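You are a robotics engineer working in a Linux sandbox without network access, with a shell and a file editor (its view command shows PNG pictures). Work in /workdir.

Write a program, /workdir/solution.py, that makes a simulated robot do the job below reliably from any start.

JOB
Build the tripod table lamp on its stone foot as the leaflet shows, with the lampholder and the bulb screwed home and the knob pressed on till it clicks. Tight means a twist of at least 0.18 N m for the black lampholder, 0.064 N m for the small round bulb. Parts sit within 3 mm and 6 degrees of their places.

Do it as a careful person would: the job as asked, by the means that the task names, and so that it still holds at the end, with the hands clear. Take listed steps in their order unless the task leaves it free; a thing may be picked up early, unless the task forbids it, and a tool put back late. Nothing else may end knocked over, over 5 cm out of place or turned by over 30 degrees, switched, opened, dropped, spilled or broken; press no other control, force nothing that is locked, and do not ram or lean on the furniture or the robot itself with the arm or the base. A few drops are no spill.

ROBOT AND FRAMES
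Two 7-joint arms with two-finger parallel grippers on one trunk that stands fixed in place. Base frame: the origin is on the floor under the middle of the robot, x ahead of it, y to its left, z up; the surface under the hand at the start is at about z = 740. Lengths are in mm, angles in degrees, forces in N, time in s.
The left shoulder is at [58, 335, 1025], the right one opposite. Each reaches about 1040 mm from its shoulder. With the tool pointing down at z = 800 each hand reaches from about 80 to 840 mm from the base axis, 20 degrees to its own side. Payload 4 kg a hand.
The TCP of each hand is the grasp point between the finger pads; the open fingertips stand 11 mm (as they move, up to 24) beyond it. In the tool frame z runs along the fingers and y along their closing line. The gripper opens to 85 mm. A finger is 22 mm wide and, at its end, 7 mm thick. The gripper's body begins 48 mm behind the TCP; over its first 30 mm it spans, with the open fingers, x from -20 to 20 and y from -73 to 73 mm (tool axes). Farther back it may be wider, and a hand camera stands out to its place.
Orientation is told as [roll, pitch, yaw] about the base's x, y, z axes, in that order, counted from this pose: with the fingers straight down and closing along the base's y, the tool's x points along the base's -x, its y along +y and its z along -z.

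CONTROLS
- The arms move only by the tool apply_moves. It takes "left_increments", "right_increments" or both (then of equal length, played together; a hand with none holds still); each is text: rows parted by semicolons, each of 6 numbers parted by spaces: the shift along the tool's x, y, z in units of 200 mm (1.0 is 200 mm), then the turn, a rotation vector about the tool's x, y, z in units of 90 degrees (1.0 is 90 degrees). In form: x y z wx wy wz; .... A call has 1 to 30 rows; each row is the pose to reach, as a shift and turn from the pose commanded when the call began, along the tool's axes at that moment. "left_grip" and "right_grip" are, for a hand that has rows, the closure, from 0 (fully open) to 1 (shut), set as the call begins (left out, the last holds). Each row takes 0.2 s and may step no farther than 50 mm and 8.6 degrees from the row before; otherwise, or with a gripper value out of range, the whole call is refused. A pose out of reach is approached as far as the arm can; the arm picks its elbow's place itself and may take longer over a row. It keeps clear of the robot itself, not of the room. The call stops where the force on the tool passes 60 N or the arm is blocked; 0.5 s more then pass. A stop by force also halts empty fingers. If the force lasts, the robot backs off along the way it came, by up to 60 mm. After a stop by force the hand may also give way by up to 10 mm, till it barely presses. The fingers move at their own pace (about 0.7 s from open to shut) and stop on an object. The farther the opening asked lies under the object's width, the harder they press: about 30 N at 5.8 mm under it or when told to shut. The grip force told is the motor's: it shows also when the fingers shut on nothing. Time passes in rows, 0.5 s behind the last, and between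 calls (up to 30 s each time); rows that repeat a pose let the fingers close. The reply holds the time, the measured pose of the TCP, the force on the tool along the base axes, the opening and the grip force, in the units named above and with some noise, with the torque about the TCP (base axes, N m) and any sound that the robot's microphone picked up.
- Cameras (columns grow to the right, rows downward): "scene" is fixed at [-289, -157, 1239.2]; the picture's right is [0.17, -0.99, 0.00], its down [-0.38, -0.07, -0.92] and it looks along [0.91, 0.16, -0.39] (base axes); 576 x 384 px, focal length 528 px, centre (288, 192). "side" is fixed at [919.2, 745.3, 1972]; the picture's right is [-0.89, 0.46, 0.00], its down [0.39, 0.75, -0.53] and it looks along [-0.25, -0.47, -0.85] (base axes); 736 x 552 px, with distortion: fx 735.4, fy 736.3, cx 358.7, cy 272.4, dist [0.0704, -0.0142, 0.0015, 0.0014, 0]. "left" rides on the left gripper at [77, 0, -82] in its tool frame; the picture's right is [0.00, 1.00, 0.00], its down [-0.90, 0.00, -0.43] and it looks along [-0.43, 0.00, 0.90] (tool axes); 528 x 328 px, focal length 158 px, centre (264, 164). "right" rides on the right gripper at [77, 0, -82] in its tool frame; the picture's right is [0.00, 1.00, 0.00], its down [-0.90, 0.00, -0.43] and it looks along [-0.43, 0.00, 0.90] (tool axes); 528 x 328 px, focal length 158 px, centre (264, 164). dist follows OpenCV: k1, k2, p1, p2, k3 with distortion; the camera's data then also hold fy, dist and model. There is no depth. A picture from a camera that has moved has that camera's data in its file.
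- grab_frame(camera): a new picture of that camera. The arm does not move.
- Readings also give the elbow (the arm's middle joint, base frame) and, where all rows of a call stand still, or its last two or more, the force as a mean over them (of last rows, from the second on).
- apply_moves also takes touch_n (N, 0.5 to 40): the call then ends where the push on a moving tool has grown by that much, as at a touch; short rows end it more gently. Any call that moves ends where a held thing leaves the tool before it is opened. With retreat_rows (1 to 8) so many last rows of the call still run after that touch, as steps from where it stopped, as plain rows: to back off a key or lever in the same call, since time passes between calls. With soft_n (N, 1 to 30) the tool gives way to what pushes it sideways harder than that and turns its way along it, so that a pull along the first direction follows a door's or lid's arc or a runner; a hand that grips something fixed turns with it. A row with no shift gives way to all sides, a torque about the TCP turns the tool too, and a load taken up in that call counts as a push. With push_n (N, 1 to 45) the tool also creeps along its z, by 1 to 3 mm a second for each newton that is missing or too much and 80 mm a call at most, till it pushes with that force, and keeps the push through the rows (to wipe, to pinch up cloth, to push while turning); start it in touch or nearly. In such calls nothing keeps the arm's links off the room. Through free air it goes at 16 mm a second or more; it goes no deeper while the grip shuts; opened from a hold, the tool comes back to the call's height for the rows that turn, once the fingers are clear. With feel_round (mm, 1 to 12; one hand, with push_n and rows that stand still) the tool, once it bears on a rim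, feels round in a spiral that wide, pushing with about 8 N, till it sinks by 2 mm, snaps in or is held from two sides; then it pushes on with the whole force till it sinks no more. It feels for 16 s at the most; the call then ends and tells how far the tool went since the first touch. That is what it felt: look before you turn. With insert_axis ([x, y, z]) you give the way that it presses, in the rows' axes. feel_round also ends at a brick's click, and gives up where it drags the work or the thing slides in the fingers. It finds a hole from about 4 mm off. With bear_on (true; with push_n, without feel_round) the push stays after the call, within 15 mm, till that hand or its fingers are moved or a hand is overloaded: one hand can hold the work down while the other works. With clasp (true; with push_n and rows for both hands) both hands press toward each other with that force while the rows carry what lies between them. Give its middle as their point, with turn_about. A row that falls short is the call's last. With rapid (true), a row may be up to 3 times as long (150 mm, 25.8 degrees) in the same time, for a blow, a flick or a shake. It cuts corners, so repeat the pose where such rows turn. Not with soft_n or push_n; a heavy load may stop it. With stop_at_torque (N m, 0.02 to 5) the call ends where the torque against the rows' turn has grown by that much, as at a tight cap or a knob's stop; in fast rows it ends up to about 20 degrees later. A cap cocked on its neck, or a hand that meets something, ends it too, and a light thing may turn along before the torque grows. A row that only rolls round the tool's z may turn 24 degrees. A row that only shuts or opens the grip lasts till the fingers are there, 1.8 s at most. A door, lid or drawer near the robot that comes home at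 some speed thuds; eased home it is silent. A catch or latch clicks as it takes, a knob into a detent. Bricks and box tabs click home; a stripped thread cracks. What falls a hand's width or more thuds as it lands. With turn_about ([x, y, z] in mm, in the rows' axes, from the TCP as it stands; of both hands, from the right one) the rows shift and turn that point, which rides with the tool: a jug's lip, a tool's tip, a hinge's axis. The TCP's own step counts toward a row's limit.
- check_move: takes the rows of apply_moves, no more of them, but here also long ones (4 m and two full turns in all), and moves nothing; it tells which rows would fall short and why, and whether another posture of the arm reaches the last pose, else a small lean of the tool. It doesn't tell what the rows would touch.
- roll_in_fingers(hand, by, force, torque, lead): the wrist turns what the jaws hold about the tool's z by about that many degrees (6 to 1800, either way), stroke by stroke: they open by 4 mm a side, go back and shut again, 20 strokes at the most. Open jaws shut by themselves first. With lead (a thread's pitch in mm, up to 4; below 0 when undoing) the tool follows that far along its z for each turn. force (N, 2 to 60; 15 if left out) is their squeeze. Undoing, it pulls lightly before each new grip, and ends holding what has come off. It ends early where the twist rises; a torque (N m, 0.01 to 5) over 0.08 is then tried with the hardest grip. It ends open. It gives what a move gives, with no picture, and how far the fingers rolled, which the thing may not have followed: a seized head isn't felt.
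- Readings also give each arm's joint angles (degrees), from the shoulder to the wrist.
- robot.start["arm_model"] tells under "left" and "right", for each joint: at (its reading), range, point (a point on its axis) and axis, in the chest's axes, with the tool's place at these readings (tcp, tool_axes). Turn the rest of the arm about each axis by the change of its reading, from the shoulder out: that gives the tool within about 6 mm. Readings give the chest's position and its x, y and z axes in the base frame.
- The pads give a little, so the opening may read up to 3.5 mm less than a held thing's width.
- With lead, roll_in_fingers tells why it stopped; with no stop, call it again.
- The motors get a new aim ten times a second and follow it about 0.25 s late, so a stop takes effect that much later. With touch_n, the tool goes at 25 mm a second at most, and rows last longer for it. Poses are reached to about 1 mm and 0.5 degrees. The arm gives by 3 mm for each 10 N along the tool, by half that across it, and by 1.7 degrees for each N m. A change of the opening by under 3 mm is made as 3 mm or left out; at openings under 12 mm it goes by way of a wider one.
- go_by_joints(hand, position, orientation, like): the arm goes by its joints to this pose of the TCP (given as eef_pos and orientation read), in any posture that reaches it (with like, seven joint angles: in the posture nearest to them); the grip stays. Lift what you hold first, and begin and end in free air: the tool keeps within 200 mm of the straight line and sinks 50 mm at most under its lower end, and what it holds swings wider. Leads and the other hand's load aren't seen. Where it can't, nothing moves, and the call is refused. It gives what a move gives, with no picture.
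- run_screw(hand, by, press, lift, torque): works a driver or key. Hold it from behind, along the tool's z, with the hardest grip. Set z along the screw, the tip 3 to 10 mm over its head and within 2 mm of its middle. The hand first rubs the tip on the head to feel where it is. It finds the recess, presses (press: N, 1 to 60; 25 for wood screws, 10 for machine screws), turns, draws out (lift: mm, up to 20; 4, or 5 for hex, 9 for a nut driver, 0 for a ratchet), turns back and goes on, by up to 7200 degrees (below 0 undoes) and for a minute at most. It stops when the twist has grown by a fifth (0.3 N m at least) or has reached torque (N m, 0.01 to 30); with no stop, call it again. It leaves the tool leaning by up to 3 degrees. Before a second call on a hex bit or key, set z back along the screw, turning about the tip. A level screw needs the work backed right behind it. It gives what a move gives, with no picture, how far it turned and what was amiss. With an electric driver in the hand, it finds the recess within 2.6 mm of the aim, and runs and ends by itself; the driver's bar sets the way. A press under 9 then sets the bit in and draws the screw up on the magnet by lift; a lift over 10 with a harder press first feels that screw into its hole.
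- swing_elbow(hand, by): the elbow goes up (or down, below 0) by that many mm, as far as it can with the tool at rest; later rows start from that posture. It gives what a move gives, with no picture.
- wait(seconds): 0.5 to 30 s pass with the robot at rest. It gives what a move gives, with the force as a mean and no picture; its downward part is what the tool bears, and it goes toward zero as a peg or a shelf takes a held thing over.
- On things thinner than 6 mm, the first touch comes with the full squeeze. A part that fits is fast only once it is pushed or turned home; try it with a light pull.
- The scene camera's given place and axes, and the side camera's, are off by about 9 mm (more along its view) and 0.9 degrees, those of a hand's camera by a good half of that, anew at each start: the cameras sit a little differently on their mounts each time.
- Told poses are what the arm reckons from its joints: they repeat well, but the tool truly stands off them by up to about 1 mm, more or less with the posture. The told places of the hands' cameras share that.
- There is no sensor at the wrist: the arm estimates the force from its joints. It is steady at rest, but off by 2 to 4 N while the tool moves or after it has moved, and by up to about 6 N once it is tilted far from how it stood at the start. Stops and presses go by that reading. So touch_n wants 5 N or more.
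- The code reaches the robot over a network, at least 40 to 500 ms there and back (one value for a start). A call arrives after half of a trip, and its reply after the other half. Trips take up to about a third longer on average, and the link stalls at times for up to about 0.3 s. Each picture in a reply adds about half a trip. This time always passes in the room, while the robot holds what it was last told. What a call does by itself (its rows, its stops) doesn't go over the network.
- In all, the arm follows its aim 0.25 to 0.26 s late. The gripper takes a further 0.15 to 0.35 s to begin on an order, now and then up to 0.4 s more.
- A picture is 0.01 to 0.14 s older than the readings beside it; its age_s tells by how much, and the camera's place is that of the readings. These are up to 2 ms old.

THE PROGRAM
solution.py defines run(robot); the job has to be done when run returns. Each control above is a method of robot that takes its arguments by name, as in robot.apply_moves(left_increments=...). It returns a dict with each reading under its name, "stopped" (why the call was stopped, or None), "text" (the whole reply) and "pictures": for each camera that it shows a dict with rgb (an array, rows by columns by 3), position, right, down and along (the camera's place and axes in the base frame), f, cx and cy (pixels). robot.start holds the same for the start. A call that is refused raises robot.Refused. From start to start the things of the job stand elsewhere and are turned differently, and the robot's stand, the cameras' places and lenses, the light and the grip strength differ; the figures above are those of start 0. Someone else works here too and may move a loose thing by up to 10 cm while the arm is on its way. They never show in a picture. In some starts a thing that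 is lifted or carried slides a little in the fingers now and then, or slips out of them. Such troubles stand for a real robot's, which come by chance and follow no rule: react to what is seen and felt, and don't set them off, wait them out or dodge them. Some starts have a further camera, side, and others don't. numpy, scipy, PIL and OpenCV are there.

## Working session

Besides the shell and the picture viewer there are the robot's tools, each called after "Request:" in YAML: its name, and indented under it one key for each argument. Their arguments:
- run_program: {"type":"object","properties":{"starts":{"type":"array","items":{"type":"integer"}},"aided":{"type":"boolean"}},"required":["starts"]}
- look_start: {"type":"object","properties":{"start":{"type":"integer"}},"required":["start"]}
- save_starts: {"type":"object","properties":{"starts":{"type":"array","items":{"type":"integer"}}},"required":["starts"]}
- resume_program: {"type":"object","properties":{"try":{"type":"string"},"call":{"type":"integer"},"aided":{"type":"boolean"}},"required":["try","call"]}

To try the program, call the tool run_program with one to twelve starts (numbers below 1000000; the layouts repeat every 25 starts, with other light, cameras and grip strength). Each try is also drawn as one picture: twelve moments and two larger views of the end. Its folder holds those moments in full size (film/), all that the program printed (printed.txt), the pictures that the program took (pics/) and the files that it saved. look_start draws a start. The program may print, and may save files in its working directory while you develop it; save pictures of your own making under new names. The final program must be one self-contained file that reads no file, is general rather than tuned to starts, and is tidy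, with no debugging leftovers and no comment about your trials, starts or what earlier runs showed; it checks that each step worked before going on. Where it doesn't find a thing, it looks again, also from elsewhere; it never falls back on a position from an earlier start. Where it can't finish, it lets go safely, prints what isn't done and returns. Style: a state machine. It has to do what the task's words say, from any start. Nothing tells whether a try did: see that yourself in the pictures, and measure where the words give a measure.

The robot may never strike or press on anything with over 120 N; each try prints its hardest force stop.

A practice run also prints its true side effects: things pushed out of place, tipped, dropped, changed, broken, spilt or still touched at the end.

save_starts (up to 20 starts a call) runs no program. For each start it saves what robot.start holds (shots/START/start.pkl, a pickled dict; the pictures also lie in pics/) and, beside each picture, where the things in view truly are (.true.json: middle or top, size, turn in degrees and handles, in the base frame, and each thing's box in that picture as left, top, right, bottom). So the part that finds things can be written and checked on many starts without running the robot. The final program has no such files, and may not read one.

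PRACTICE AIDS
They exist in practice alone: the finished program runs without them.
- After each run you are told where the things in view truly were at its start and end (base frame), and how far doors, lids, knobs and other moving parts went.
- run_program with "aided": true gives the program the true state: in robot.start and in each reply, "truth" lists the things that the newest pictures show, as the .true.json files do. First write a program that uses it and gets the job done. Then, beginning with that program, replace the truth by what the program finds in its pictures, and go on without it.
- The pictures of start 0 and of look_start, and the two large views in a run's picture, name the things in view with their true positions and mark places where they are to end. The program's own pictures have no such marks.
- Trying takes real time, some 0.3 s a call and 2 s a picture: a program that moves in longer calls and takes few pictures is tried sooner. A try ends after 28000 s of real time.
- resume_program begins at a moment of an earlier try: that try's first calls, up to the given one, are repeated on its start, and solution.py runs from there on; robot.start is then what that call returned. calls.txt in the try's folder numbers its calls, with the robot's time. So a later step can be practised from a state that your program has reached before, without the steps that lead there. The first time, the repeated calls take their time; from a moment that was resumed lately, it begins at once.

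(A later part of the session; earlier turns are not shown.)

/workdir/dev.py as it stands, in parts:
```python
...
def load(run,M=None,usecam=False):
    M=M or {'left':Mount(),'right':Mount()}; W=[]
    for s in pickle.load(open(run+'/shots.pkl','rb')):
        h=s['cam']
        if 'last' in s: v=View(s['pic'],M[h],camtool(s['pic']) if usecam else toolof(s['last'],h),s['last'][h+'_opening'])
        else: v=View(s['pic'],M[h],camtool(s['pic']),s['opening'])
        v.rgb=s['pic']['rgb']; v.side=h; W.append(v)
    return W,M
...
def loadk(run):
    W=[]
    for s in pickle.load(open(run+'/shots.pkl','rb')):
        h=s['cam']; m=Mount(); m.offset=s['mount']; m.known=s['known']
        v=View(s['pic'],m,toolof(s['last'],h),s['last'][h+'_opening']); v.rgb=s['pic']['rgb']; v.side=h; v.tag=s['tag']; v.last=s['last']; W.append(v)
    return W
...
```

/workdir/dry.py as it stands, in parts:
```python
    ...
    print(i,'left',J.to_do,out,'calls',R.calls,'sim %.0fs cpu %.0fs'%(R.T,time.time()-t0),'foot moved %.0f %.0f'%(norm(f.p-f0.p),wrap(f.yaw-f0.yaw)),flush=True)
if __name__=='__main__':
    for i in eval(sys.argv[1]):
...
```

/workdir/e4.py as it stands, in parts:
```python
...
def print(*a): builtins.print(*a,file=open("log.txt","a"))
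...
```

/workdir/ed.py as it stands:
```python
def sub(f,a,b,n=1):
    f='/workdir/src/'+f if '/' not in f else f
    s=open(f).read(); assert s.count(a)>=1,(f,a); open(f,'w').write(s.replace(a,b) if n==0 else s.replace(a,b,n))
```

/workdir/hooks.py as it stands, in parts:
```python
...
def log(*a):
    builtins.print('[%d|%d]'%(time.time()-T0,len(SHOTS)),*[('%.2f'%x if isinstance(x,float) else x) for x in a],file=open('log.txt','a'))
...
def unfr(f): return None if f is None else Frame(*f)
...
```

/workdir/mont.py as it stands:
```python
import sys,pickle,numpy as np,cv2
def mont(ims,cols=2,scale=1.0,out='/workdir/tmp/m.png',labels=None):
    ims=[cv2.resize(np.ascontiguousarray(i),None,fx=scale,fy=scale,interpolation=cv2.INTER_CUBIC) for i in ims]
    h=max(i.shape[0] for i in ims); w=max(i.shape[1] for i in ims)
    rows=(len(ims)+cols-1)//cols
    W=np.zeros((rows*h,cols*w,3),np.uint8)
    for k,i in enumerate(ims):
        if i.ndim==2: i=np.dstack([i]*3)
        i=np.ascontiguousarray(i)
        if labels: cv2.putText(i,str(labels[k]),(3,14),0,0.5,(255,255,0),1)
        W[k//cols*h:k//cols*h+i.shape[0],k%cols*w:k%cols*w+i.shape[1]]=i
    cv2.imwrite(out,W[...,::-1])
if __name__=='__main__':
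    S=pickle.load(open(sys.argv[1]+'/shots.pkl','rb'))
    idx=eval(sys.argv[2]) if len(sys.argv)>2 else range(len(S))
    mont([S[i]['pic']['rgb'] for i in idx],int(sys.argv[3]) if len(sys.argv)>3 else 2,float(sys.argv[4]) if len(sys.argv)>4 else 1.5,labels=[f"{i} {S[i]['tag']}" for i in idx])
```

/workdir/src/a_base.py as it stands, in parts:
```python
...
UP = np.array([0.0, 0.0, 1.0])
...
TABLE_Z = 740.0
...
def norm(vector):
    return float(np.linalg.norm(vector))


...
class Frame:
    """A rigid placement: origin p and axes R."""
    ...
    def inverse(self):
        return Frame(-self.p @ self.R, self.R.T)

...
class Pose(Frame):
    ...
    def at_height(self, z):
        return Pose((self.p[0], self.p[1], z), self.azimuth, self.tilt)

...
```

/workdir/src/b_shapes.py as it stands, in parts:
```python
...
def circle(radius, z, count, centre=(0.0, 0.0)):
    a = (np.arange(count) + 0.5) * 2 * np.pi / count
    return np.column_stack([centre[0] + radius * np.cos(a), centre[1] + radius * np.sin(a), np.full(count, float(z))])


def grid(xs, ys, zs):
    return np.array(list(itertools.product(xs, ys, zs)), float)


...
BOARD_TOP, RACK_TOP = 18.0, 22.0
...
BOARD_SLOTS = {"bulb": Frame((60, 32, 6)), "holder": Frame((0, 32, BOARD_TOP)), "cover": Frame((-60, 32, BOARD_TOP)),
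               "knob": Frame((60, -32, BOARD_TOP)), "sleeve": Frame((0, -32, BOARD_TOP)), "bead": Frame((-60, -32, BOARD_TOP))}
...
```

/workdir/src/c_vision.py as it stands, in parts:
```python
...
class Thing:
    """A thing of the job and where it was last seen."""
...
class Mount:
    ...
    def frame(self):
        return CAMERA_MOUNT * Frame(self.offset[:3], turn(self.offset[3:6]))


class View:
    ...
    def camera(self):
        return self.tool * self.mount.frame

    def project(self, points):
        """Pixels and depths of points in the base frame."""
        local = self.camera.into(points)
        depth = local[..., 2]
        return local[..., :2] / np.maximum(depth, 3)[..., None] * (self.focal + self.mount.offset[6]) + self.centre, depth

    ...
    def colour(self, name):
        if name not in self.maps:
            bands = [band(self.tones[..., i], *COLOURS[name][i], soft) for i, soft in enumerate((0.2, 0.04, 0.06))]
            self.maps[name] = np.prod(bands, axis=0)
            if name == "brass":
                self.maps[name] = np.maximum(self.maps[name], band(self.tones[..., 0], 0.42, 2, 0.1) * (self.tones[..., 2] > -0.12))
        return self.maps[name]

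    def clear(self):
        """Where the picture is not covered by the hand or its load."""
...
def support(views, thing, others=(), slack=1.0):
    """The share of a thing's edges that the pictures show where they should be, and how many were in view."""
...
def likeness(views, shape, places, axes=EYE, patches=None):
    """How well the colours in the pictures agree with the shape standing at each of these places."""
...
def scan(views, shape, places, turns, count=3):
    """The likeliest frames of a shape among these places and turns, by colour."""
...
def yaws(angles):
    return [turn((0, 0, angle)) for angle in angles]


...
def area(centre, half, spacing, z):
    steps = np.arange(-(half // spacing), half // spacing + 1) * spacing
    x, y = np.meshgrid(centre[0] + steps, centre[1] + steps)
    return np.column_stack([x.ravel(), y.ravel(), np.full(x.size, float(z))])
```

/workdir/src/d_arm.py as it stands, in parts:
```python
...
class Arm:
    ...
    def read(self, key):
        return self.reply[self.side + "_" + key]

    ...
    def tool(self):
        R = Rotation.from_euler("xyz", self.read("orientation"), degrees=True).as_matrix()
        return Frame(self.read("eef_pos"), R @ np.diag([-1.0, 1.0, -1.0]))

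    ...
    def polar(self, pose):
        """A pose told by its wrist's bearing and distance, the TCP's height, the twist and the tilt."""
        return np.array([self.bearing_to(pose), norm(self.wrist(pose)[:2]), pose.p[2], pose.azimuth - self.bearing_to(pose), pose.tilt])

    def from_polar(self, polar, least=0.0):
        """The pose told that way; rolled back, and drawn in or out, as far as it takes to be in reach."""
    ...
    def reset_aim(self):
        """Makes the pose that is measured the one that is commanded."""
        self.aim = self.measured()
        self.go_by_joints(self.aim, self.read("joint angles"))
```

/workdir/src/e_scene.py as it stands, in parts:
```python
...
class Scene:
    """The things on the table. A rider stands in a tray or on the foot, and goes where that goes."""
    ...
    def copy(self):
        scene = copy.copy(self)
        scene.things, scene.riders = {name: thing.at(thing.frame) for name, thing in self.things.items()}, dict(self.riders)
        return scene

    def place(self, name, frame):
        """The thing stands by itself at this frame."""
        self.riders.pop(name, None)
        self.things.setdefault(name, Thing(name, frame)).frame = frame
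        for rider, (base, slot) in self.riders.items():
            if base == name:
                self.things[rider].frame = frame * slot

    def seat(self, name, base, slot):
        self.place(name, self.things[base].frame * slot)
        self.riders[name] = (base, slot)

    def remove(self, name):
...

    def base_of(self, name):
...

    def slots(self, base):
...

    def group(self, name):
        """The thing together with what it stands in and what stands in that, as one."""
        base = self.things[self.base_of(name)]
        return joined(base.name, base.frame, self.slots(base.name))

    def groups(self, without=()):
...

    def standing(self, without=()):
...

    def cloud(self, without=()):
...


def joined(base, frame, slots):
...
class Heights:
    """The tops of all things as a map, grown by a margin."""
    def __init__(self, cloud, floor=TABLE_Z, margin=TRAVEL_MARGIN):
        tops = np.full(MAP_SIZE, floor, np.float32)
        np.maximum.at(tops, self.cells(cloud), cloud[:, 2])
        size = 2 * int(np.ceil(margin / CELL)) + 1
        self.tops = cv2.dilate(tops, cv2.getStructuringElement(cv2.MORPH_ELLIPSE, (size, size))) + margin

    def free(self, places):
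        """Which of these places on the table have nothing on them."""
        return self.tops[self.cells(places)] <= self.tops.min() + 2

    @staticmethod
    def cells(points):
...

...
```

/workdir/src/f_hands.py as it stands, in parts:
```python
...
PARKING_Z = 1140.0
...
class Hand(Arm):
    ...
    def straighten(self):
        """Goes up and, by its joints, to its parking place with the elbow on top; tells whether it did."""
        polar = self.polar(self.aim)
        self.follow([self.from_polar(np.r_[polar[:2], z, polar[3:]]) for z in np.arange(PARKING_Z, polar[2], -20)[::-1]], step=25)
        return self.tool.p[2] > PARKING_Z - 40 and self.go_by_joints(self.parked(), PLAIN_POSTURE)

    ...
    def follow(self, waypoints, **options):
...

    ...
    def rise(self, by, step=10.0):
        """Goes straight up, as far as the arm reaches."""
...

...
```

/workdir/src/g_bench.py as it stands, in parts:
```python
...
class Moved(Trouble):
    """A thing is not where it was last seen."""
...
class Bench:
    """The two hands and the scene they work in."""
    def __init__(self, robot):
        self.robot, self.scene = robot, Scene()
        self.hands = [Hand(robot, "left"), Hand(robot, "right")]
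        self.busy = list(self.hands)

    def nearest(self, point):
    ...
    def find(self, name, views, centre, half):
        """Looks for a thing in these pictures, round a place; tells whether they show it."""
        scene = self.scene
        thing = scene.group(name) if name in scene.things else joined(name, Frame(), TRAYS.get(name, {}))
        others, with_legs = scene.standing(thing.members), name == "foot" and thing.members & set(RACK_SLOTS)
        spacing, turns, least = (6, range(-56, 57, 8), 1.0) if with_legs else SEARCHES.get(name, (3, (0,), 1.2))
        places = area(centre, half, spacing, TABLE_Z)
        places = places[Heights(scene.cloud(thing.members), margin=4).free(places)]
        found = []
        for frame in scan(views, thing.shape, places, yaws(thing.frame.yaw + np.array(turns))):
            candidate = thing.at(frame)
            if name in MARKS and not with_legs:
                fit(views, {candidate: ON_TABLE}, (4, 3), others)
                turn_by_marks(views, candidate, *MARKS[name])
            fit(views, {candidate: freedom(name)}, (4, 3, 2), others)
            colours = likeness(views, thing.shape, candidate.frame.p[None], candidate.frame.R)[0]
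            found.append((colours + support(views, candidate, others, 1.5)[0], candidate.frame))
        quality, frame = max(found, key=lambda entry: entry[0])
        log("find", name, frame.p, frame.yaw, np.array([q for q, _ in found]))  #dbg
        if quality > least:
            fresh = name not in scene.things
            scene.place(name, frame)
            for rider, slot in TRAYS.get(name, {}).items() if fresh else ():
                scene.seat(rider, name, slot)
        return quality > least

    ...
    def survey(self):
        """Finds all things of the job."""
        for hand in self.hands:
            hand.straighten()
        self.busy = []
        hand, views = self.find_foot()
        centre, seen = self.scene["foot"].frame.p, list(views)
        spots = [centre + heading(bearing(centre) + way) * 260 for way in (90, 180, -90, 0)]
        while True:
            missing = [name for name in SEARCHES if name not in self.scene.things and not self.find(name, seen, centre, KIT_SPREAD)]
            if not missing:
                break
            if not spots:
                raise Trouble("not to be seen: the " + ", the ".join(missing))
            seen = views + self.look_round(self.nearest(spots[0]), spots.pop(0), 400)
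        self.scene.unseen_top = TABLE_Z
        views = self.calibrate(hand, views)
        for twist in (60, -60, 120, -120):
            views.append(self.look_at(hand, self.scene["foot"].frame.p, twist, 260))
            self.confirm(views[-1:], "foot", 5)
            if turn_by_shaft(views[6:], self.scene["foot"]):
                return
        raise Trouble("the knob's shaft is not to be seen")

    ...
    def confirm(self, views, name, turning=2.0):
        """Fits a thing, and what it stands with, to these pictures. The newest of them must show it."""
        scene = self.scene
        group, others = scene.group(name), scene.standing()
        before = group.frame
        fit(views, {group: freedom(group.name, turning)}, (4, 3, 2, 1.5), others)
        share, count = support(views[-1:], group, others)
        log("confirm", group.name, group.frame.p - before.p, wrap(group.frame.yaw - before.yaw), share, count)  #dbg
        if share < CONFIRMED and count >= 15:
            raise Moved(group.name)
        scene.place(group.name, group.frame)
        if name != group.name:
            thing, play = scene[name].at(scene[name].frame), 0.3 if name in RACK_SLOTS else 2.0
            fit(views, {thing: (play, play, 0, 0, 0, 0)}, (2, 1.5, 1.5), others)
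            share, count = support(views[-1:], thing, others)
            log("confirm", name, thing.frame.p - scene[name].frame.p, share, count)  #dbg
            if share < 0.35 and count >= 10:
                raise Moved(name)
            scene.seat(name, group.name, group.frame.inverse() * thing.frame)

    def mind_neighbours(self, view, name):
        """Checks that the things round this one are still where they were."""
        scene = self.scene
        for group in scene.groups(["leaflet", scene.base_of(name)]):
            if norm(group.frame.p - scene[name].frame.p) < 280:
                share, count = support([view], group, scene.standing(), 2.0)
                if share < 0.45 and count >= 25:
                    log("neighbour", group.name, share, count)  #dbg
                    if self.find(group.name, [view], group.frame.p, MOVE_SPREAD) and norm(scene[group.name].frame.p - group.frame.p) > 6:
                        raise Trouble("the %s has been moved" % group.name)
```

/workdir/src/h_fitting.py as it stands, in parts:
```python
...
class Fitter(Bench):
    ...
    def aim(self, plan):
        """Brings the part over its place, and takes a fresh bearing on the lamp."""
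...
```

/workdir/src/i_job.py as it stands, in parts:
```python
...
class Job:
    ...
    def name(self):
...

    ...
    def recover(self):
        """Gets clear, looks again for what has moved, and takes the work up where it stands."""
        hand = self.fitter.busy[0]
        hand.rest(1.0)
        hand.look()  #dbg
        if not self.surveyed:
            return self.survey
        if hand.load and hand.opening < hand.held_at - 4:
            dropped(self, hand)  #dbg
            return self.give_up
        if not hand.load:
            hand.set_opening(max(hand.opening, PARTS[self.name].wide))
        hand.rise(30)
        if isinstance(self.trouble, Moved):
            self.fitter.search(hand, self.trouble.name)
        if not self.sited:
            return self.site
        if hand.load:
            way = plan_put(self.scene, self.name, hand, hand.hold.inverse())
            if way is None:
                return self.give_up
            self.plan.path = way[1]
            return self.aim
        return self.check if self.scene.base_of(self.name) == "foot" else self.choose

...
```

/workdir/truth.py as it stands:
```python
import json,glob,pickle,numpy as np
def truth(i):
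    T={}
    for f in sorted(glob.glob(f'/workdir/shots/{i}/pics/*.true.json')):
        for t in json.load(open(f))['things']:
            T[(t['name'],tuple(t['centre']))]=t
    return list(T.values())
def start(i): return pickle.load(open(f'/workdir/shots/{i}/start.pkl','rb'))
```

```bash
cd /workdir; python3 - <<'E'
from ed import sub
sub('f_hands.py','''        polar = self.polar(self.aim)
        self.follow([self.from_polar(np.r_[polar[:2], z, polar[3:]]) for z in np.arange(PARKING_Z, polar[2], -20)[::-1]], step=25)
        return self.tool.p[2] > PARKING_Z - 40 and''','''        self.follow([self.aim.at_height(max(self.aim.p[2], PARKING_Z))], step=25)
        return self.tool.p[2] > PARKING_Z - 50 and''')
sub('g_bench.py','''        for hand in self.hands:
            hand.straighten()
        self.busy = []
''','''        self.busy = [hand for hand in self.busy if not hand.straighten()]
''')
E
cat > k1.py <<'E'
from dev import *
def scene_of(ck):
    d=pickle.load(open(ck,'rb')); S=Scene()
    for k,f in d['things'].items(): S.place(k,unfr(f))
    S.riders={k:(b,unfr(f)) for k,(b,f) in d['riders'].items()}
    return S
def scenes(run):
    out={}
    for f in sorted(glob.glob(run+'/ck_*_choose_*.pkl')): out.setdefault(f.split('_')[-1][:-4],scene_of(f))
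    return out
if __name__=='__main__':
  for run in sys.argv[1:]:
    W=loadk(run); SS=scenes(run); raw=pickle.load(open(run+'/shots.pkl','rb')); last=None
    for i,v in enumerate(W):
        st,_,part=v.tag.partition(' '); part=part.replace(' ','')
        if st not in('take','aim') or v.tag==last: last=v.tag; continue
        last=v.tag
        S=SS[part].copy()
        if raw[i]['load']:
            n,p,R=raw[i]['load']; v.loads=[Thing(n,v.tool*Frame(p,R))]; S.remove(n)
        row=[]
        for t in S.standing():
            if S.base_of(t.name)=='board' and t.name!='board':
                sh,c=support([v],t,S.standing(),1.2); lk=likeness([v],t.shape,t.frame.p[None])[0]
                row.append('%s d%d %.2f/%d c%.2f'%(t.name[:3],norm(t.frame.p-v.camera.p),sh,c,lk))
        print(run[-3:],i,v.tag.ljust(11),' | '.join(row))
E
python3 k1.py runs/020_start103 runs/020_start108 runs/020_start109
```

```text
103 10 take knob   bul d332 1.00/32 c0.88 | hol d317 0.00/20 c0.00 | cov d325 0.98/63 c0.66 | kno d318 1.00/17 c0.64 | sle d315 1.00/24 c0.09 | bea d323 1.00/44 c0.47
103 13 aim knob    bul d471 1.00/25 c0.77 | hol d423 0.01/44 c0.00 | cov d389 0.88/72 c0.76 | sle d441 0.55/34 c0.01 | bea d408 0.95/44 c0.65
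103 18 take leg 1  bul d424 0.00/0 c0.00 | hol d373 0.00/0 c0.00 | cov d335 0.00/0 c0.00 | sle d391 0.00/0 c0.00 | bea d355 0.00/0 c0.00
103 21 aim leg 1   bul d513 1.00/24 c0.65 | hol d466 0.05/44 c0.00 | cov d431 0.79/24 c0.43 | sle d493 0.00/0 c0.00 | bea d461 0.91/44 c0.36
103 43 aim leg 1   bul d519 1.00/18 c0.60 | hol d472 0.02/43 c0.00 | cov d438 0.86/22 c0.46 | sle d498 0.00/0 c0.00 | bea d466 0.91/44 c0.30
103 66 take leg 2  bul d445 0.00/0 c0.00 | hol d394 0.00/0 c0.00 | cov d355 0.00/0 c0.00 | sle d417 0.00/0 c0.00 | bea d381 0.00/0 c0.00
103 69 aim leg 2   bul d410 0.00/0 c0.00 | hol d377 0.00/0 c0.00 | cov d362 0.00/0 c0.00 | sle d406 0.00/0 c0.00 | bea d392 1.00/3 c0.00
103 72 take leg 3  bul d609 0.00/0 c0.00 | hol d552 0.00/0 c0.00 | cov d504 0.00/0 c0.00 | sle d563 0.42/26 c0.00 | bea d516 0.91/44 c0.72
103 75 aim leg 3   bul d487 1.00/27 c0.82 | hol d444 0.00/42 c0.00 | cov d418 0.93/71 c0.71 | sle d460 0.53/34 c0.02 | bea d434 0.88/44 c0.54
103 97 aim leg 3   bul d485 1.00/27 c0.82 | hol d443 0.00/42 c0.00 | cov d416 0.90/71 c0.68 | sle d458 0.65/34 c0.06 | bea d432 0.87/44 c0.63
103 115 take collar bul d409 0.00/0 c0.00 | hol d367 0.00/0 c0.00 | cov d342 0.84/51 c0.33 | sle d363 0.00/0 c0.00 | bea d338 0.95/27 c0.83
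103 118 aim collar  bul d416 0.00/0 c0.00 | hol d377 0.00/0 c0.00 | cov d355 0.59/12 c0.00 | sle d400 0.00/0 c0.00 | bea d379 0.00/0 c0.00
103 121 take bead   bul d365 1.00/12 c0.62 | hol d335 0.01/41 c0.00 | cov d326 1.00/39 c0.59 | sle d324 0.88/16 c0.68 | bea d315 0.74/44 c0.86
103 124 take bead   bul d352 1.00/32 c0.89 | hol d323 0.00/35 c0.00 | cov d315 1.00/47 c0.73 | sle d322 0.00/0 c0.00 | bea d314 0.91/44 c0.44
103 127 take bead   bul d364 1.00/11 c0.62 | hol d334 0.01/41 c0.00 | cov d326 1.00/38 c0.70 | sle d324 0.87/15 c0.60 | bea d315 0.72/44 c0.89
103 130 aim bead    bul d422 0.00/0 c0.00 | hol d381 0.00/0 c0.00 | cov d357 0.00/0 c0.00 | sle d405 0.00/0 c0.00
103 135 take sleeve bul d339 1.00/32 c0.89 | hol d322 0.01/20 c0.00 | cov d329 0.94/63 c0.65 | sle d318 0.92/24 c0.00
103 137 take sleeve bul d339 1.00/32 c0.89 | hol d323 0.02/20 c0.00 | cov d329 0.95/63 c0.65 | sle d318 1.00/24 c0.00
108 21 take knob   bul d330 1.00/23 c0.82 | hol d318 1.00/36 c0.15 | cov d329 0.87/68 c0.66 | kno d312 1.00/17 c0.31 | sle d311 1.00/24 c0.00 | bea d322 0.96/44 c0.41
108 24 aim knob    bul d440 1.00/26 c0.78 | hol d396 0.95/43 c0.64 | cov d367 0.92/72 c0.73 | sle d418 0.94/35 c0.72 | bea d392 0.93/44 c0.65
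108 27 take leg 1  bul d381 0.00/0 c0.00 | hol d333 0.00/0 c0.00 | cov d300 0.00/0 c0.00 | sle d325 0.00/0 c0.00 | bea d291 0.00/0 c0.00
108 30 aim leg 1   bul d359 0.00/0 c0.00 | hol d332 0.00/0 c0.00 | cov d325 0.00/0 c0.00 | sle d352 0.00/0 c0.00 | bea d346 0.00/0 c0.00
108 34 take leg 2  bul d382 0.00/0 c0.00 | hol d333 0.00/0 c0.00 | cov d297 0.00/0 c0.00 | sle d332 0.00/0 c0.00 | bea d297 0.00/0 c0.00
108 37 aim leg 2   bul d430 1.00/26 c0.72 | hol d384 0.95/43 c0.59 | cov d355 0.97/70 c0.70 | sle d397 0.88/34 c0.67 | bea d368 0.96/44 c0.84
108 40 take leg 3  bul d531 0.00/0 c0.00 | hol d478 0.00/0 c0.00 | cov d435 0.00/0 c0.00 | sle d478 0.00/0 c0.00 | bea d435 0.00/0 c0.00
108 43 aim leg 3   bul d451 1.00/32 c0.78 | hol d424 1.00/41 c0.62 | cov d417 0.97/69 c0.63 | sle d451 0.82/34 c0.25 | bea d444 0.95/44 c0.61
108 53 aim leg 3   bul d451 1.00/32 c0.76 | hol d426 1.00/41 c0.58 | cov d421 0.97/69 c0.64 | sle d453 0.91/34 c0.30 | bea d448 0.89/44 c0.58
108 57 aim leg 3   bul d452 1.00/32 c0.74 | hol d428 0.98/41 c0.56 | cov d423 0.97/69 c0.64 | sle d455 0.94/34 c0.20 | bea d450 0.89/44 c0.49
108 59 aim leg 3   bul d450 1.00/32 c0.73 | hol d427 1.00/41 c0.60 | cov d423 0.88/69 c0.64 | sle d453 0.88/33 c0.40 | bea d450 0.93/44 c0.47
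109 9 take knob   bul d311 1.00/32 c0.89 | hol d305 1.00/36 c0.14 | cov d321 0.99/69 c0.52 | kno d302 1.00/17 c0.16 | sle d307 0.90/30 c0.22 | bea d323 1.00/44 c0.79
109 12 aim knob    bul d472 0.96/24 c0.74 | hol d433 0.99/40 c0.62 | cov d408 1.00/46 c0.51 | sle d470 0.00/0 c0.00 | bea d447 0.00/0 c0.00
109 15 take leg 1  bul d543 0.00/0 c0.00 | hol d487 0.00/0 c0.00 | cov d441 0.00/0 c0.00 | sle d491 0.00/0 c0.00 | bea d446 0.00/0 c0.00
109 18 aim leg 1   bul d480 1.00/16 c0.73 | hol d445 1.00/10 c-0.12 | cov d427 0.00/0 c0.00 | sle d473 0.00/0 c0.00 | bea d456 0.00/0 c0.00
109 22 take leg 2  bul d525 0.00/0 c0.00 | hol d470 0.00/0 c0.00 | cov d426 0.00/0 c0.00 | sle d480 0.00/0 c0.00 | bea d436 0.99/18 c0.81
109 25 aim leg 2   bul d501 0.96/26 c0.76 | hol d468 1.00/44 c0.40 | cov d451 1.00/72 c0.41 | sle d504 0.86/7 c0.00 | bea d488 0.00/0 c0.00
109 32 take leg 3  bul d521 0.00/0 c0.00 | hol d467 0.00/0 c-0.01 | cov d423 1.00/38 c0.72 | sle d483 0.73/35 c0.32 | bea d440 0.87/42 c0.62
109 35 aim leg 3   bul d477 1.00/6 c0.00 | hol d440 0.98/43 c0.71 | cov d419 1.00/71 c0.67 | sle d469 0.82/34 c0.50 | bea d450 0.98/44 c0.40
109 57 aim leg 3   bul d481 0.00/0 c0.00 | hol d442 0.00/0 c0.00 | cov d418 1.00/72 c0.74 | sle d472 0.94/18 c0.43 | bea d449 1.00/44 c0.59
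109 61 aim leg 3   bul d484 0.00/0 c0.00 | hol d446 1.00/13 c-0.14 | cov d423 1.00/71 c0.64 | sle d476 0.74/35 c0.61 | bea d454 0.95/44 c0.48
109 64 aim leg 3   bul d485 0.00/0 c0.00 | hol d446 0.93/15 c-0.09 | cov d423 1.00/71 c0.69 | sle d476 0.86/35 c0.40 | bea d455 0.97/44 c0.48
109 67 aim leg 3   bul d484 0.00/0 c0.00 | hol d446 0.93/15 c-0.14 | cov d423 1.00/71 c0.68 | sle d476 0.80/35 c0.50 | bea d454 1.00/44 c0.52
109 70 aim leg 3   bul d485 0.00/0 c0.00 | hol d446 0.93/15 c-0.14 | cov d423 1.00/71 c0.66 | sle d476 0.83/35 c0.60 | bea d454 1.00/44 c0.45
```

```bash
cd /workdir; python3 - <<'E'
from ed import sub
sub('e_scene.py','''    def free(self, places):
        """Which of these places on the table have nothing on them."""
        return self.tops[self.cells(places)] <= self.tops.min() + 2
''','''    def free(self, places):
        """Those of these places that lie on top, with nothing on them."""
        return places[np.abs(self.tops[self.cells(places)] - self.margin - places[:, 2]) < 2]
''')
sub('e_scene.py','''        self.tops = cv2.dilate(tops, cv2.getStructuringElement(cv2.MORPH_ELLIPSE, (size, size))) + margin
''','''        self.tops = cv2.dilate(tops, cv2.getStructuringElement(cv2.MORPH_ELLIPSE, (size, size))) + margin
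        self.margin = margin
''')
sub('e_scene.py','''    def group(self, name):
        """The thing together with what it stands in and what stands in that, as one."""
        base = self.things[self.base_of(name)]
        return joined(base.name, base.frame, self.slots(base.name))
''','''    def group(self, name):
        """The thing together with what stands in or on it, as one."""
        return joined(name, self.things[name].frame, self.slots(name))
''')
sub('g_bench.py','''        places = area(centre, half, spacing, TABLE_Z)
        places = places[Heights(scene.cloud(thing.members), margin=4).free(places)]
        found = []
        for frame in scan(views, thing.shape, places, yaws(thing.frame.yaw + np.array(turns))):''','''        small = name in BOARD_SLOTS
        places = np.vstack([area(centre, half, spacing, TABLE_Z + z) for z in (0, BOARD_TOP)[:1 + small]])
        places = Heights(scene.cloud(thing.members), margin=4).free(places)
        found = []
        for frame in scan(views, thing.shape, places, yaws(thing.frame.yaw + np.array(turns)), 8 if small else 3):''')
sub('g_bench.py','(3, (0,), 1.2))','(3, (0,), 1.0))')
sub('g_bench.py','''            scene.place(name, frame)
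            for rider''','''            scene.place(name, frame)
            if frame.p[2] > TABLE_Z + 2:
                scene.seat(name, "board", scene["board"].frame.inverse() * frame)
            for rider''')
sub('g_bench.py','''        group, others = scene.group(name), scene.standing()
        before''','''        group, others = scene.group(scene.base_of(name)), scene.standing()
        before''')
s=open('src/g_bench.py').read()
i=s.index('    def mind_neighbours')
s=s[:i]+'''    def mind_neighbours(self, view, name):
        """Checks that the things round this one are still where they were."""
        scene = self.scene
        singles = [scene[rider] for rider in scene.slots("board")]
        for thing in scene.groups(["leaflet"]) + singles:
            if norm(thing.frame.p - scene[name].frame.p) < 300 and self.doubts.count(thing.name) < 3:
                share, count = support([view], thing, scene.standing(), 2.0)
                if share < 0.35 and count >= 15:
                    log("neighbour", thing.name, share, count)  #dbg
                    self.doubts.append(thing.name)
                    raise Moved(thing.name)
'''
open('src/g_bench.py','w').write(s)
sub('g_bench.py','''        self.busy = list(self.hands)
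''','''        self.busy, self.doubts = list(self.hands), []
''')
sub('i_job.py','''        hand = self.fitter.busy[0]
''','''        hand = (self.fitter.busy or self.fitter.hands)[0]
''')
sub('i_job.py','''        hand.rise(30)
        if isinstance''','''        if "fell short" in str(self.trouble) or "blocked" in str(self.trouble):
            hand.reset_aim()
            hand.straighten()
        else:
            hand.rise(30)
        if isinstance''')
E
cat > k2.py <<'E'
from k1 import *
run='runs/020_start103'
W=loadk(run); SS=scenes(run)
for idx,part in (([10],'knob'),([121,124],'bead'),([135],'sleeve')):
  for name in ('holder','knob','sleeve','bead','cover'):
    B=Bench.__new__(Bench); B.scene=SS[part].copy()
    if name not in B.scene.things or B.scene.base_of(name)!='board': continue
    if name!='holder': B.find('holder',[W[i] for i in idx],B.scene['holder'].frame.p,150) if 0 else None
    p=B.scene[name].frame.p.copy(); t=time.time()
    ok=B.find(name,[W[i] for i in idx],p,150); print('   ',ok,B.scene[name].frame.p-p,round(time.time()-t,1))
E
python3 k2.py
```

```text
find holder [175.29 112.69 740.  ] -98.55 [1.12 0.88 0.81 0.83 0.79 1.03 0.93 0.69]
    True [-134.03  -80.65  -18.  ] 0.1
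find knob [237.47 142.91 758.  ] -98.55 [1.66 1.1  1.13 0.99 1.   1.19 1.17 1.19]
    True [ 0.36 -0.61  0.  ] 0.1
find sleeve [246.21 203.1  758.  ] -98.55 [1.07 0.78 0.76 0.8  1.   0.28 0.62 0.61]
    True [0.18 0.25 0.  ] 0.1
find bead [255.3  262.14 758.  ] -98.55 [1.43 1.2  0.53 0.54 0.52 0.67 1.43 0.48]
    True [ 0.35 -0.05  0.  ] 0.1
find cover [318.66 252.63 758.  ] -98.55 [1.72 0.48 0.56 0.49 0.56 0.44 0.51 0.5 ]
    True [ 0.42 -0.04  0.  ] 0.1
find holder [260.51 226.5  758.  ] -98.36 [1.52 1.25 0.82 0.69 0.71 0.86 0.71 0.81]
    True [-48.22  32.83   0.  ] 0.2
find sleeve [246.79 200.49 758.  ] -98.36 [1.45 0.48 0.52 0.51 1.06 0.05 0.37 0.  ]
    True [ 1.38 -2.49  0.  ] 0.2
find bead [254.26 262.8  758.  ] -98.36 [1.66 1.62 1.63 0.52 0.62 1.58 0.61 0.66]
    True [0.13 0.45 0.  ] 0.2
find cover [318.03 252.89 758.  ] -98.36 [0.84 1.64 0.85 0.57 0.62 0.58 0.69 0.6 ]
    True [ 0.58 -0.15  0.  ] 0.2
find holder [172.75  62.26 740.  ] -98.43 [0.76 0.73 0.67 0.66 0.62 0.93 0.6  0.66]
    False [0. 0. 0.] 0.1
find sleeve [246.1  203.65 758.  ] -98.43 [1.   1.   1.   1.   1.   0.07 0.28 0.  ]
    False [0. 0. 0.] 0.1
find cover [318.17 253.76 758.  ] -98.43 [1.6  0.58 0.63 0.55 0.59 0.54 0.57 0.69]
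    True [-0.13  1.03  0.  ] 0.1
```

```bash
cd /workdir; cat > k2.py <<'E'
from k1 import *
import dev
for run in sorted(glob.glob('runs/020_*')):
  try: W=loadk(run); SS=scenes(run); S=SS['knob']
  except Exception as e: continue
  n=[i for i,v in enumerate(W) if v.tag.startswith('survey')]
  near=[i for i in n if W[i].camera.p[2]<740+260 and norm((W[i].camera.p-S['board'].frame.p)[:2])<80]
  far=[i for i in n if W[i].camera.p[2]>740+380][-3:]
  m=W[near[0]+4].mount
  for v in W[:near[0]+4]: 
      if v.side==W[near[0]].side: v.mount=W[n[-1]].mount
  print(run,near,far)
  for idx in (near,far):
   for name in ('holder','knob','sleeve','bead','cover'):
    B=Bench.__new__(Bench); B.scene=S.copy()
    p=B.scene[name].frame.p.copy(); t=time.time()
    ok=B.find(name,[W[i] for i in idx],p+[20,20,0],150); print('   ',ok,B.scene[name].frame.p-p,round(time.time()-t,1))
E
python3 k2.py | tr '\n' '~' | sed 's/~    / /g' | tr '~' '\n' | cut -c1-170
```

```text
runs/020_start103 [5, 6] [2, 3, 4]
find holder [189.01 111.98 740.  ] -98.55 [0.57 0.62 0.58 0.52 0.49 0.53 0.53 0.57] False [0. 0. 0.] 0.2
find knob [237.4  143.86 758.  ] -98.55 [0.97 0.96 1.   0.95 0.92 1.49 0.93 1.02] True [0.3  0.34 0.  ] 0.2
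find sleeve [246.47 203.13 758.  ] -98.55 [1.86 0.93 0.69 0.88 0.36 0.58 0.29 0.5 ] True [0.44 0.27 0.  ] 0.2
find bead [255.26 262.12 758.  ] -98.55 [1.84 1.67 0.6  0.58 0.44 0.38 0.47 0.23] True [ 0.31 -0.07  0.  ] 0.2
find cover [318.47 252.68 758.  ] -98.55 [1.69 0.1  0.37 0.73 0.57 0.67 0.55 0.59] True [0.23 0.01 0.  ] 0.2
find holder [309.28 193.53 758.  ] -98.55 [1.69 0.94 1.68 0.84 0.59 0.63 0.63 1.69] True [-0.04  0.19  0.  ] 0.3
find knob [236.84 143.48 758.  ] -98.55 [1.56 0.93 1.57 0.98 1.04 1.01 1.05 0.9 ] True [-0.26 -0.04  0.  ] 0.2
find sleeve [237.15 195.3  740.  ] -98.55 [1.44 1.59 1.23 1.23 1.4  1.12 0.79 1.41] True [ -8.88  -7.56 -18.  ] 0.3
find bead [254.75 262.38 758.  ] -98.55 [1.58 1.58 0.87 1.58 0.79 1.57 0.88 1.56] True [-0.21  0.19  0.  ] 0.3
find cover [317.71 252.9  758.  ] -98.55 [1.57 0.27 0.36 0.35 0.32 0.52 0.31 0.31] True [-0.54  0.23  0.  ] 0.3
runs/020_start108 [4, 5, 6] [1, 2, 3]
find holder [442.87 -78.1  758.  ] -144.67 [0.76 0.97 1.39 0.88 0.6  0.57 0.72 0.87] True [-0.14 -1.56  0.  ] 0.3
find knob [357.1  -60.86 758.  ] -144.67 [1.85 1.77 1.85 1.14 1.15 1.85 1.05 1.  ] True [ 0.06 -1.84  0.  ] 0.3
find sleeve [406.04 -26.31 758.  ] -144.67 [1.56 0.88 0.8  0.72 0.92 0.86 0.8  0.37] True [ 0.04 -1.99  0.  ] 0.3
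find bead [454.63   8.29 758.  ] -144.67 [1.84 1.06 0.46 0.67 0.52 0.68 0.82 0.58] True [-0.31 -2.08  0.  ] 0.3
find cover [512.53 -23.37 758.  ] -144.67 [0.79 0.74 0.47 0.71 0.73 0.62 0.67 0.48] False [0. 0. 0.] 0.3
find holder [442.1  -78.17 758.  ] -144.67 [1.65 1.13 0.93 1.65 1.25 0.95 1.65 0.92] True [-0.9  -1.63  0.  ] 0.3
find knob [355.32 -60.82 758.  ] -144.67 [1.54 1.24 1.51 1.18 1.54 1.06 1.22 0.97] True [-1.73 -1.8   0.  ] 0.2
find sleeve [405.39 -25.84 758.  ] -144.67 [0.95 1.12 1.15 0.98 0.93 0.99 0.85 0.89] True [-0.6  -1.51  0.  ] 0.3
find bead [454.27   8.96 758.  ] -144.67 [1.33 1.32 1.31 0.87 0.86 0.92 1.3  0.63] True [-0.68 -1.41  0.  ] 0.3
find cover [491.49 -43.03 758.  ] -144.67 [1.63 0.77 0.77 0.71 0.71 0.74 0.71 0.76] True [-0.47 -1.19  0.  ] 0.3
runs/020_start109 [4, 5, 6] [1, 2, 3]
find holder [ 405.34 -284.04  740.  ] -132.78 [0.79 0.96 0.85 0.69 0.61 0.68 0.81 0.93] False [0. 0. 0.] 0.3
find knob [ 267.89 -148.95  758.  ] -132.78 [1.6  1.81 1.81 1.01 0.9  1.08 0.89 0.89] True [0.15 0.18 0.  ] 0.3
find sleeve [ 306.32 -102.17  740.  ] -132.78 [1.9  1.82 0.37 0.81 0.57 0.45 1.13 0.37] True [ -2.18   2.92 -18.  ] 0.3
find bead [349.46 -60.93 758.  ] -132.78 [1.91 1.64 0.68 0.63 0.58 0.82 0.55 0.29] True [0.21 0.13 0.  ] 0.3
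find cover [415.35 -71.4  740.  ] -132.78 [0.7  0.75 0.73 0.68 0.71 0.75 0.63 0.63] False [0. 0. 0.] 0.3
find holder [ 355.41 -148.63  758.  ] -132.78 [1.61 1.09 1.11 0.85 1.61 1.12 0.59 0.84] True [-0.06 -0.06  0.  ] 0.3
find knob [ 267.29 -149.26  758.  ] -132.78 [1.61 1.13 1.18 1.2  1.36 1.61 1.21 0.88] True [-0.45 -0.13  0.  ] 0.2
find sleeve [ 309.7  -105.76  758.  ] -132.78 [1.27 1.13 1.27 1.05 1.12 1.27 0.52 1.05] True [ 1.21 -0.67  0.  ] 0.2
find bead [349.74 -61.49 758.  ] -132.78 [1.37 1.37 0.87 0.85 0.75 0.76 1.36 0.79] True [ 0.49 -0.43  0.  ] 0.3
find cover [ 396.21 -104.53  758.  ] -132.78 [1.53 0.71 0.7  0.54 0.77 0.38 0.6  0.61] True [-0.01  0.    0.  ] 0.3
```

```bash
cd /workdir; cat > k3.py <<'E'
from k1 import *
run='runs/020_start109'; W=loadk(run); S=scenes(run)['knob']
ims=[]
for i in (4,5,6):
    v=W[i]; v.mount=W[9].mount
    u=np.clip(v.project(S['board'].frame.p+UP*25)[0],100,v.size-100).astype(int); box=(u[0]-100,u[1]-100,u[0]+100,u[1]+100)
    ims.append(v.rgb[box[1]:box[3],box[0]:box[2]])
    for c in('black','cream'): ims.append(np.dstack([(v.colour(c)*255*v.clear()).astype(np.uint8)]*3)[box[1]:box[3],box[0]:box[2]])
    for n in('holder','cover'): print(i,n,likeness([v],S[n].shape,S[n].frame.p[None]),support([v],S[n],S.standing()))
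mont(ims,3,2.4)
E
python3 k3.py
```

```text
4 holder [0.5] (1.0, 20)
4 cover [0.67] (1.0, 68)
5 holder [0.21] (0.9561260223388672, 35)
5 cover [0.71] (0.9852941176470589, 68)
6 holder [0.05] (0.9330965442042196, 31)
6 cover [0.56] (1.0, 62)
```

View /workdir/tmp/m.png

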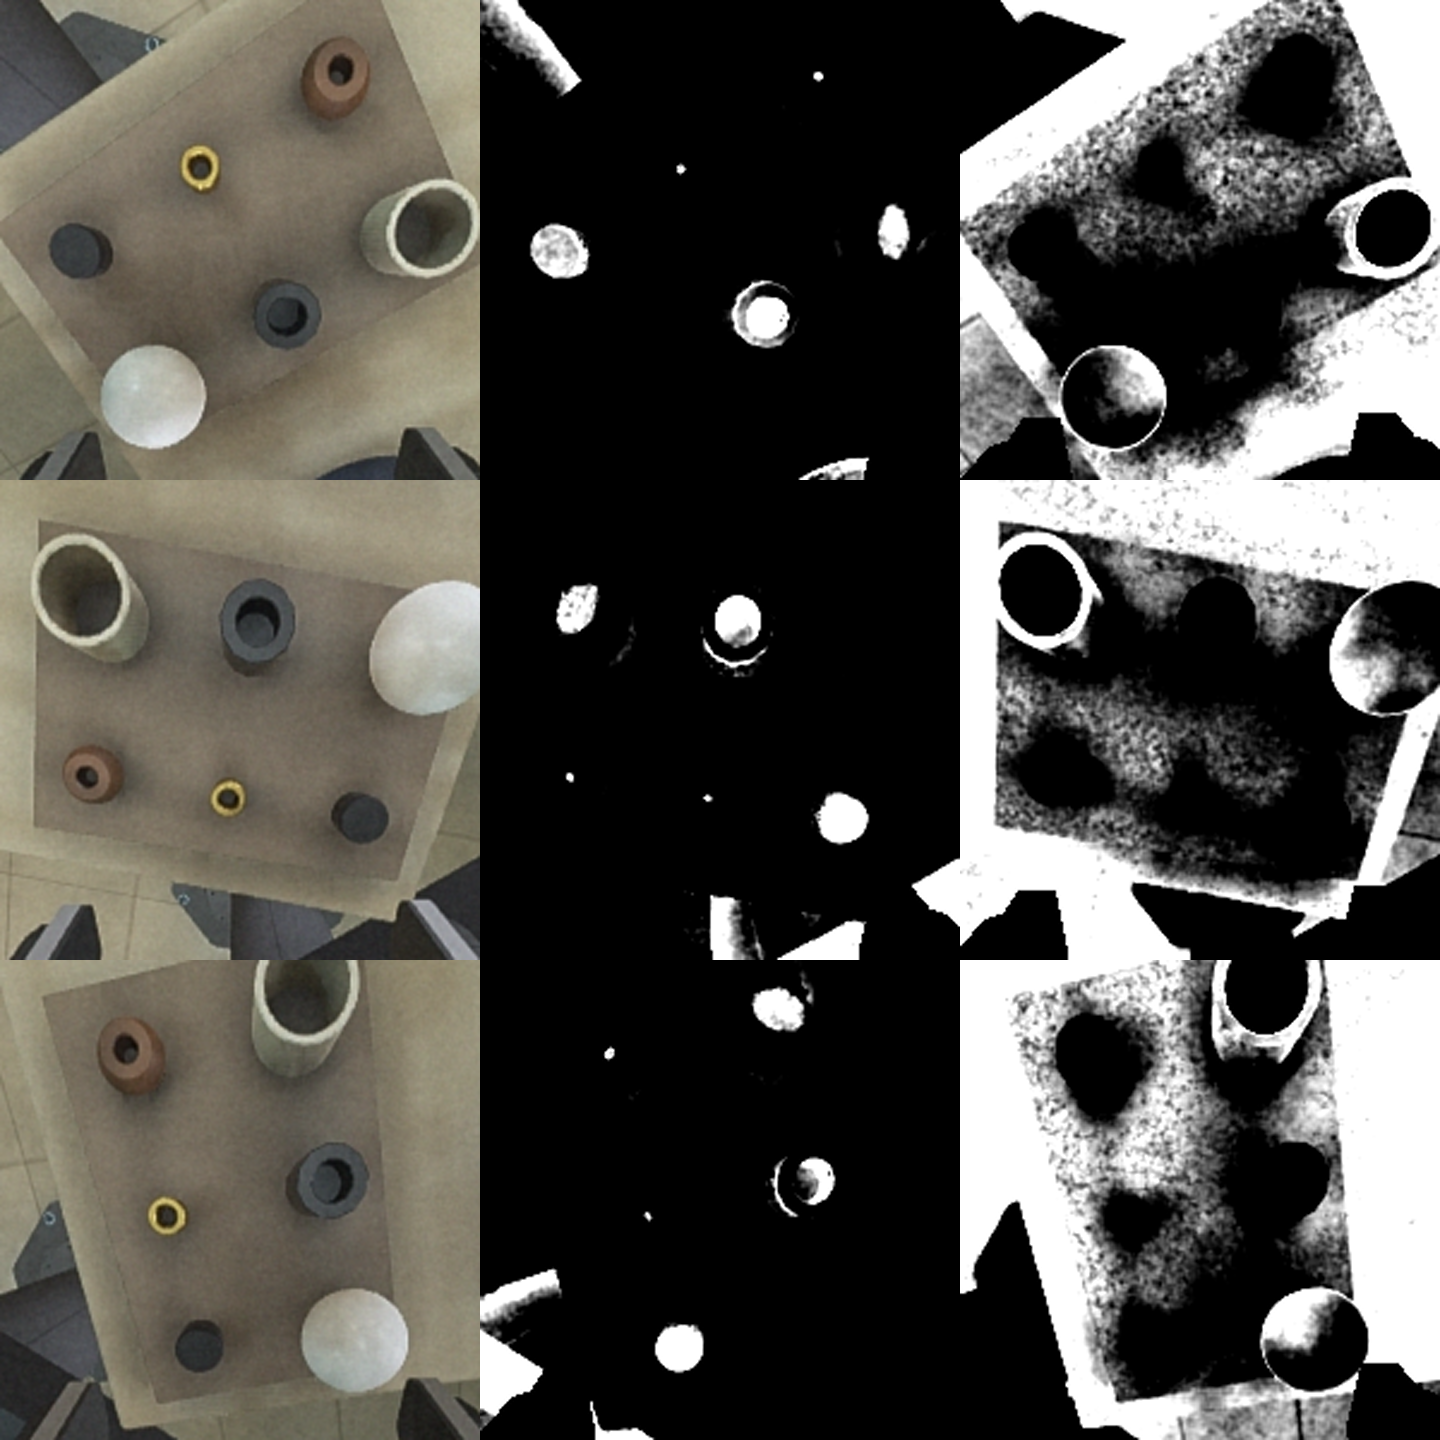

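```bash
cd /workdir; cat > k4.py <<'E'
from k1 import *
for run in ('runs/020_start109','runs/020_start108','runs/020_start103'):
  W=loadk(run); S=scenes(run)['knob']
  for i in (2,3,4,5,6):
    v=W[i]; v.mount=W[9].mount if W[9].side==v.side else v.mount; row=[]
    for n,pts in (('holder',circle(10,34,8)),('knob',circle(5,16,6)),('board',grid((-30,30),(0,),(18,)))):
        u=np.round(v.project(S[n].frame.out(pts))[0]).astype(int).clip(0,v.size-1); row.append(np.median(v.tones[u[:,1],u[:,0]],axis=0))
    print(run[-3:],i,*row)
E
python3 k4.py
```

```text
109 2 [-0.91 -0.05 -0.18] [-1.21 -0.01 -0.06] [-0.35  0.02 -0.03]
109 3 [-0.79 -0.06 -0.2 ] [-0.85 -0.12 -0.26] [-0.27  0.01 -0.05]
109 4 [-0.64 -0.09 -0.22] [-0.76 -0.1  -0.25] [-0.31  0.04 -0.  ]
109 5 [-0.51 -0.09 -0.23] [-0.93 -0.07 -0.22] [-0.28  0.03 -0.02]
109 6 [-0.45 -0.11 -0.24] [-0.9  -0.1  -0.23] [-0.24  0.02 -0.01]
108 2 [-0.39 -0.01 -0.09] [-0.53 -0.03 -0.13] [-0.28  0.01 -0.04]
108 3 [-0.75 -0.06 -0.16] [-0.7  -0.08 -0.2 ] [-0.33  0.02 -0.04]
108 4 [-0.82 -0.07 -0.2 ] [-0.77 -0.1  -0.24] [-0.33  0.04  0.01]
108 5 [-0.57 -0.08 -0.23] [-0.94 -0.09 -0.23] [-0.27  0.04 -0.02]
108 6 [-0.52 -0.09 -0.23] [-0.9  -0.1  -0.23] [-0.28  0.04 -0.01]
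103 2 [-0.75 -0.02 -0.13] [-0.78 -0.07 -0.2 ] [-0.22  0.04 -0.  ]
103 3 [-1.09  0.01 -0.03] [-1.28 -0.03 -0.08] [-0.73  0.02 -0.04]
103 4 [-0.91 -0.03 -0.15] [-1.03  0.   -0.09] [-0.47  0.03 -0.03]
103 5 [-0.43 -0.1  -0.25] [-0.9  -0.06 -0.21] [-0.2   0.04  0.  ]
103 6 [-0.52 -0.09 -0.24] [-0.66 -0.1  -0.24] [-0.32  0.06  0.04]
```

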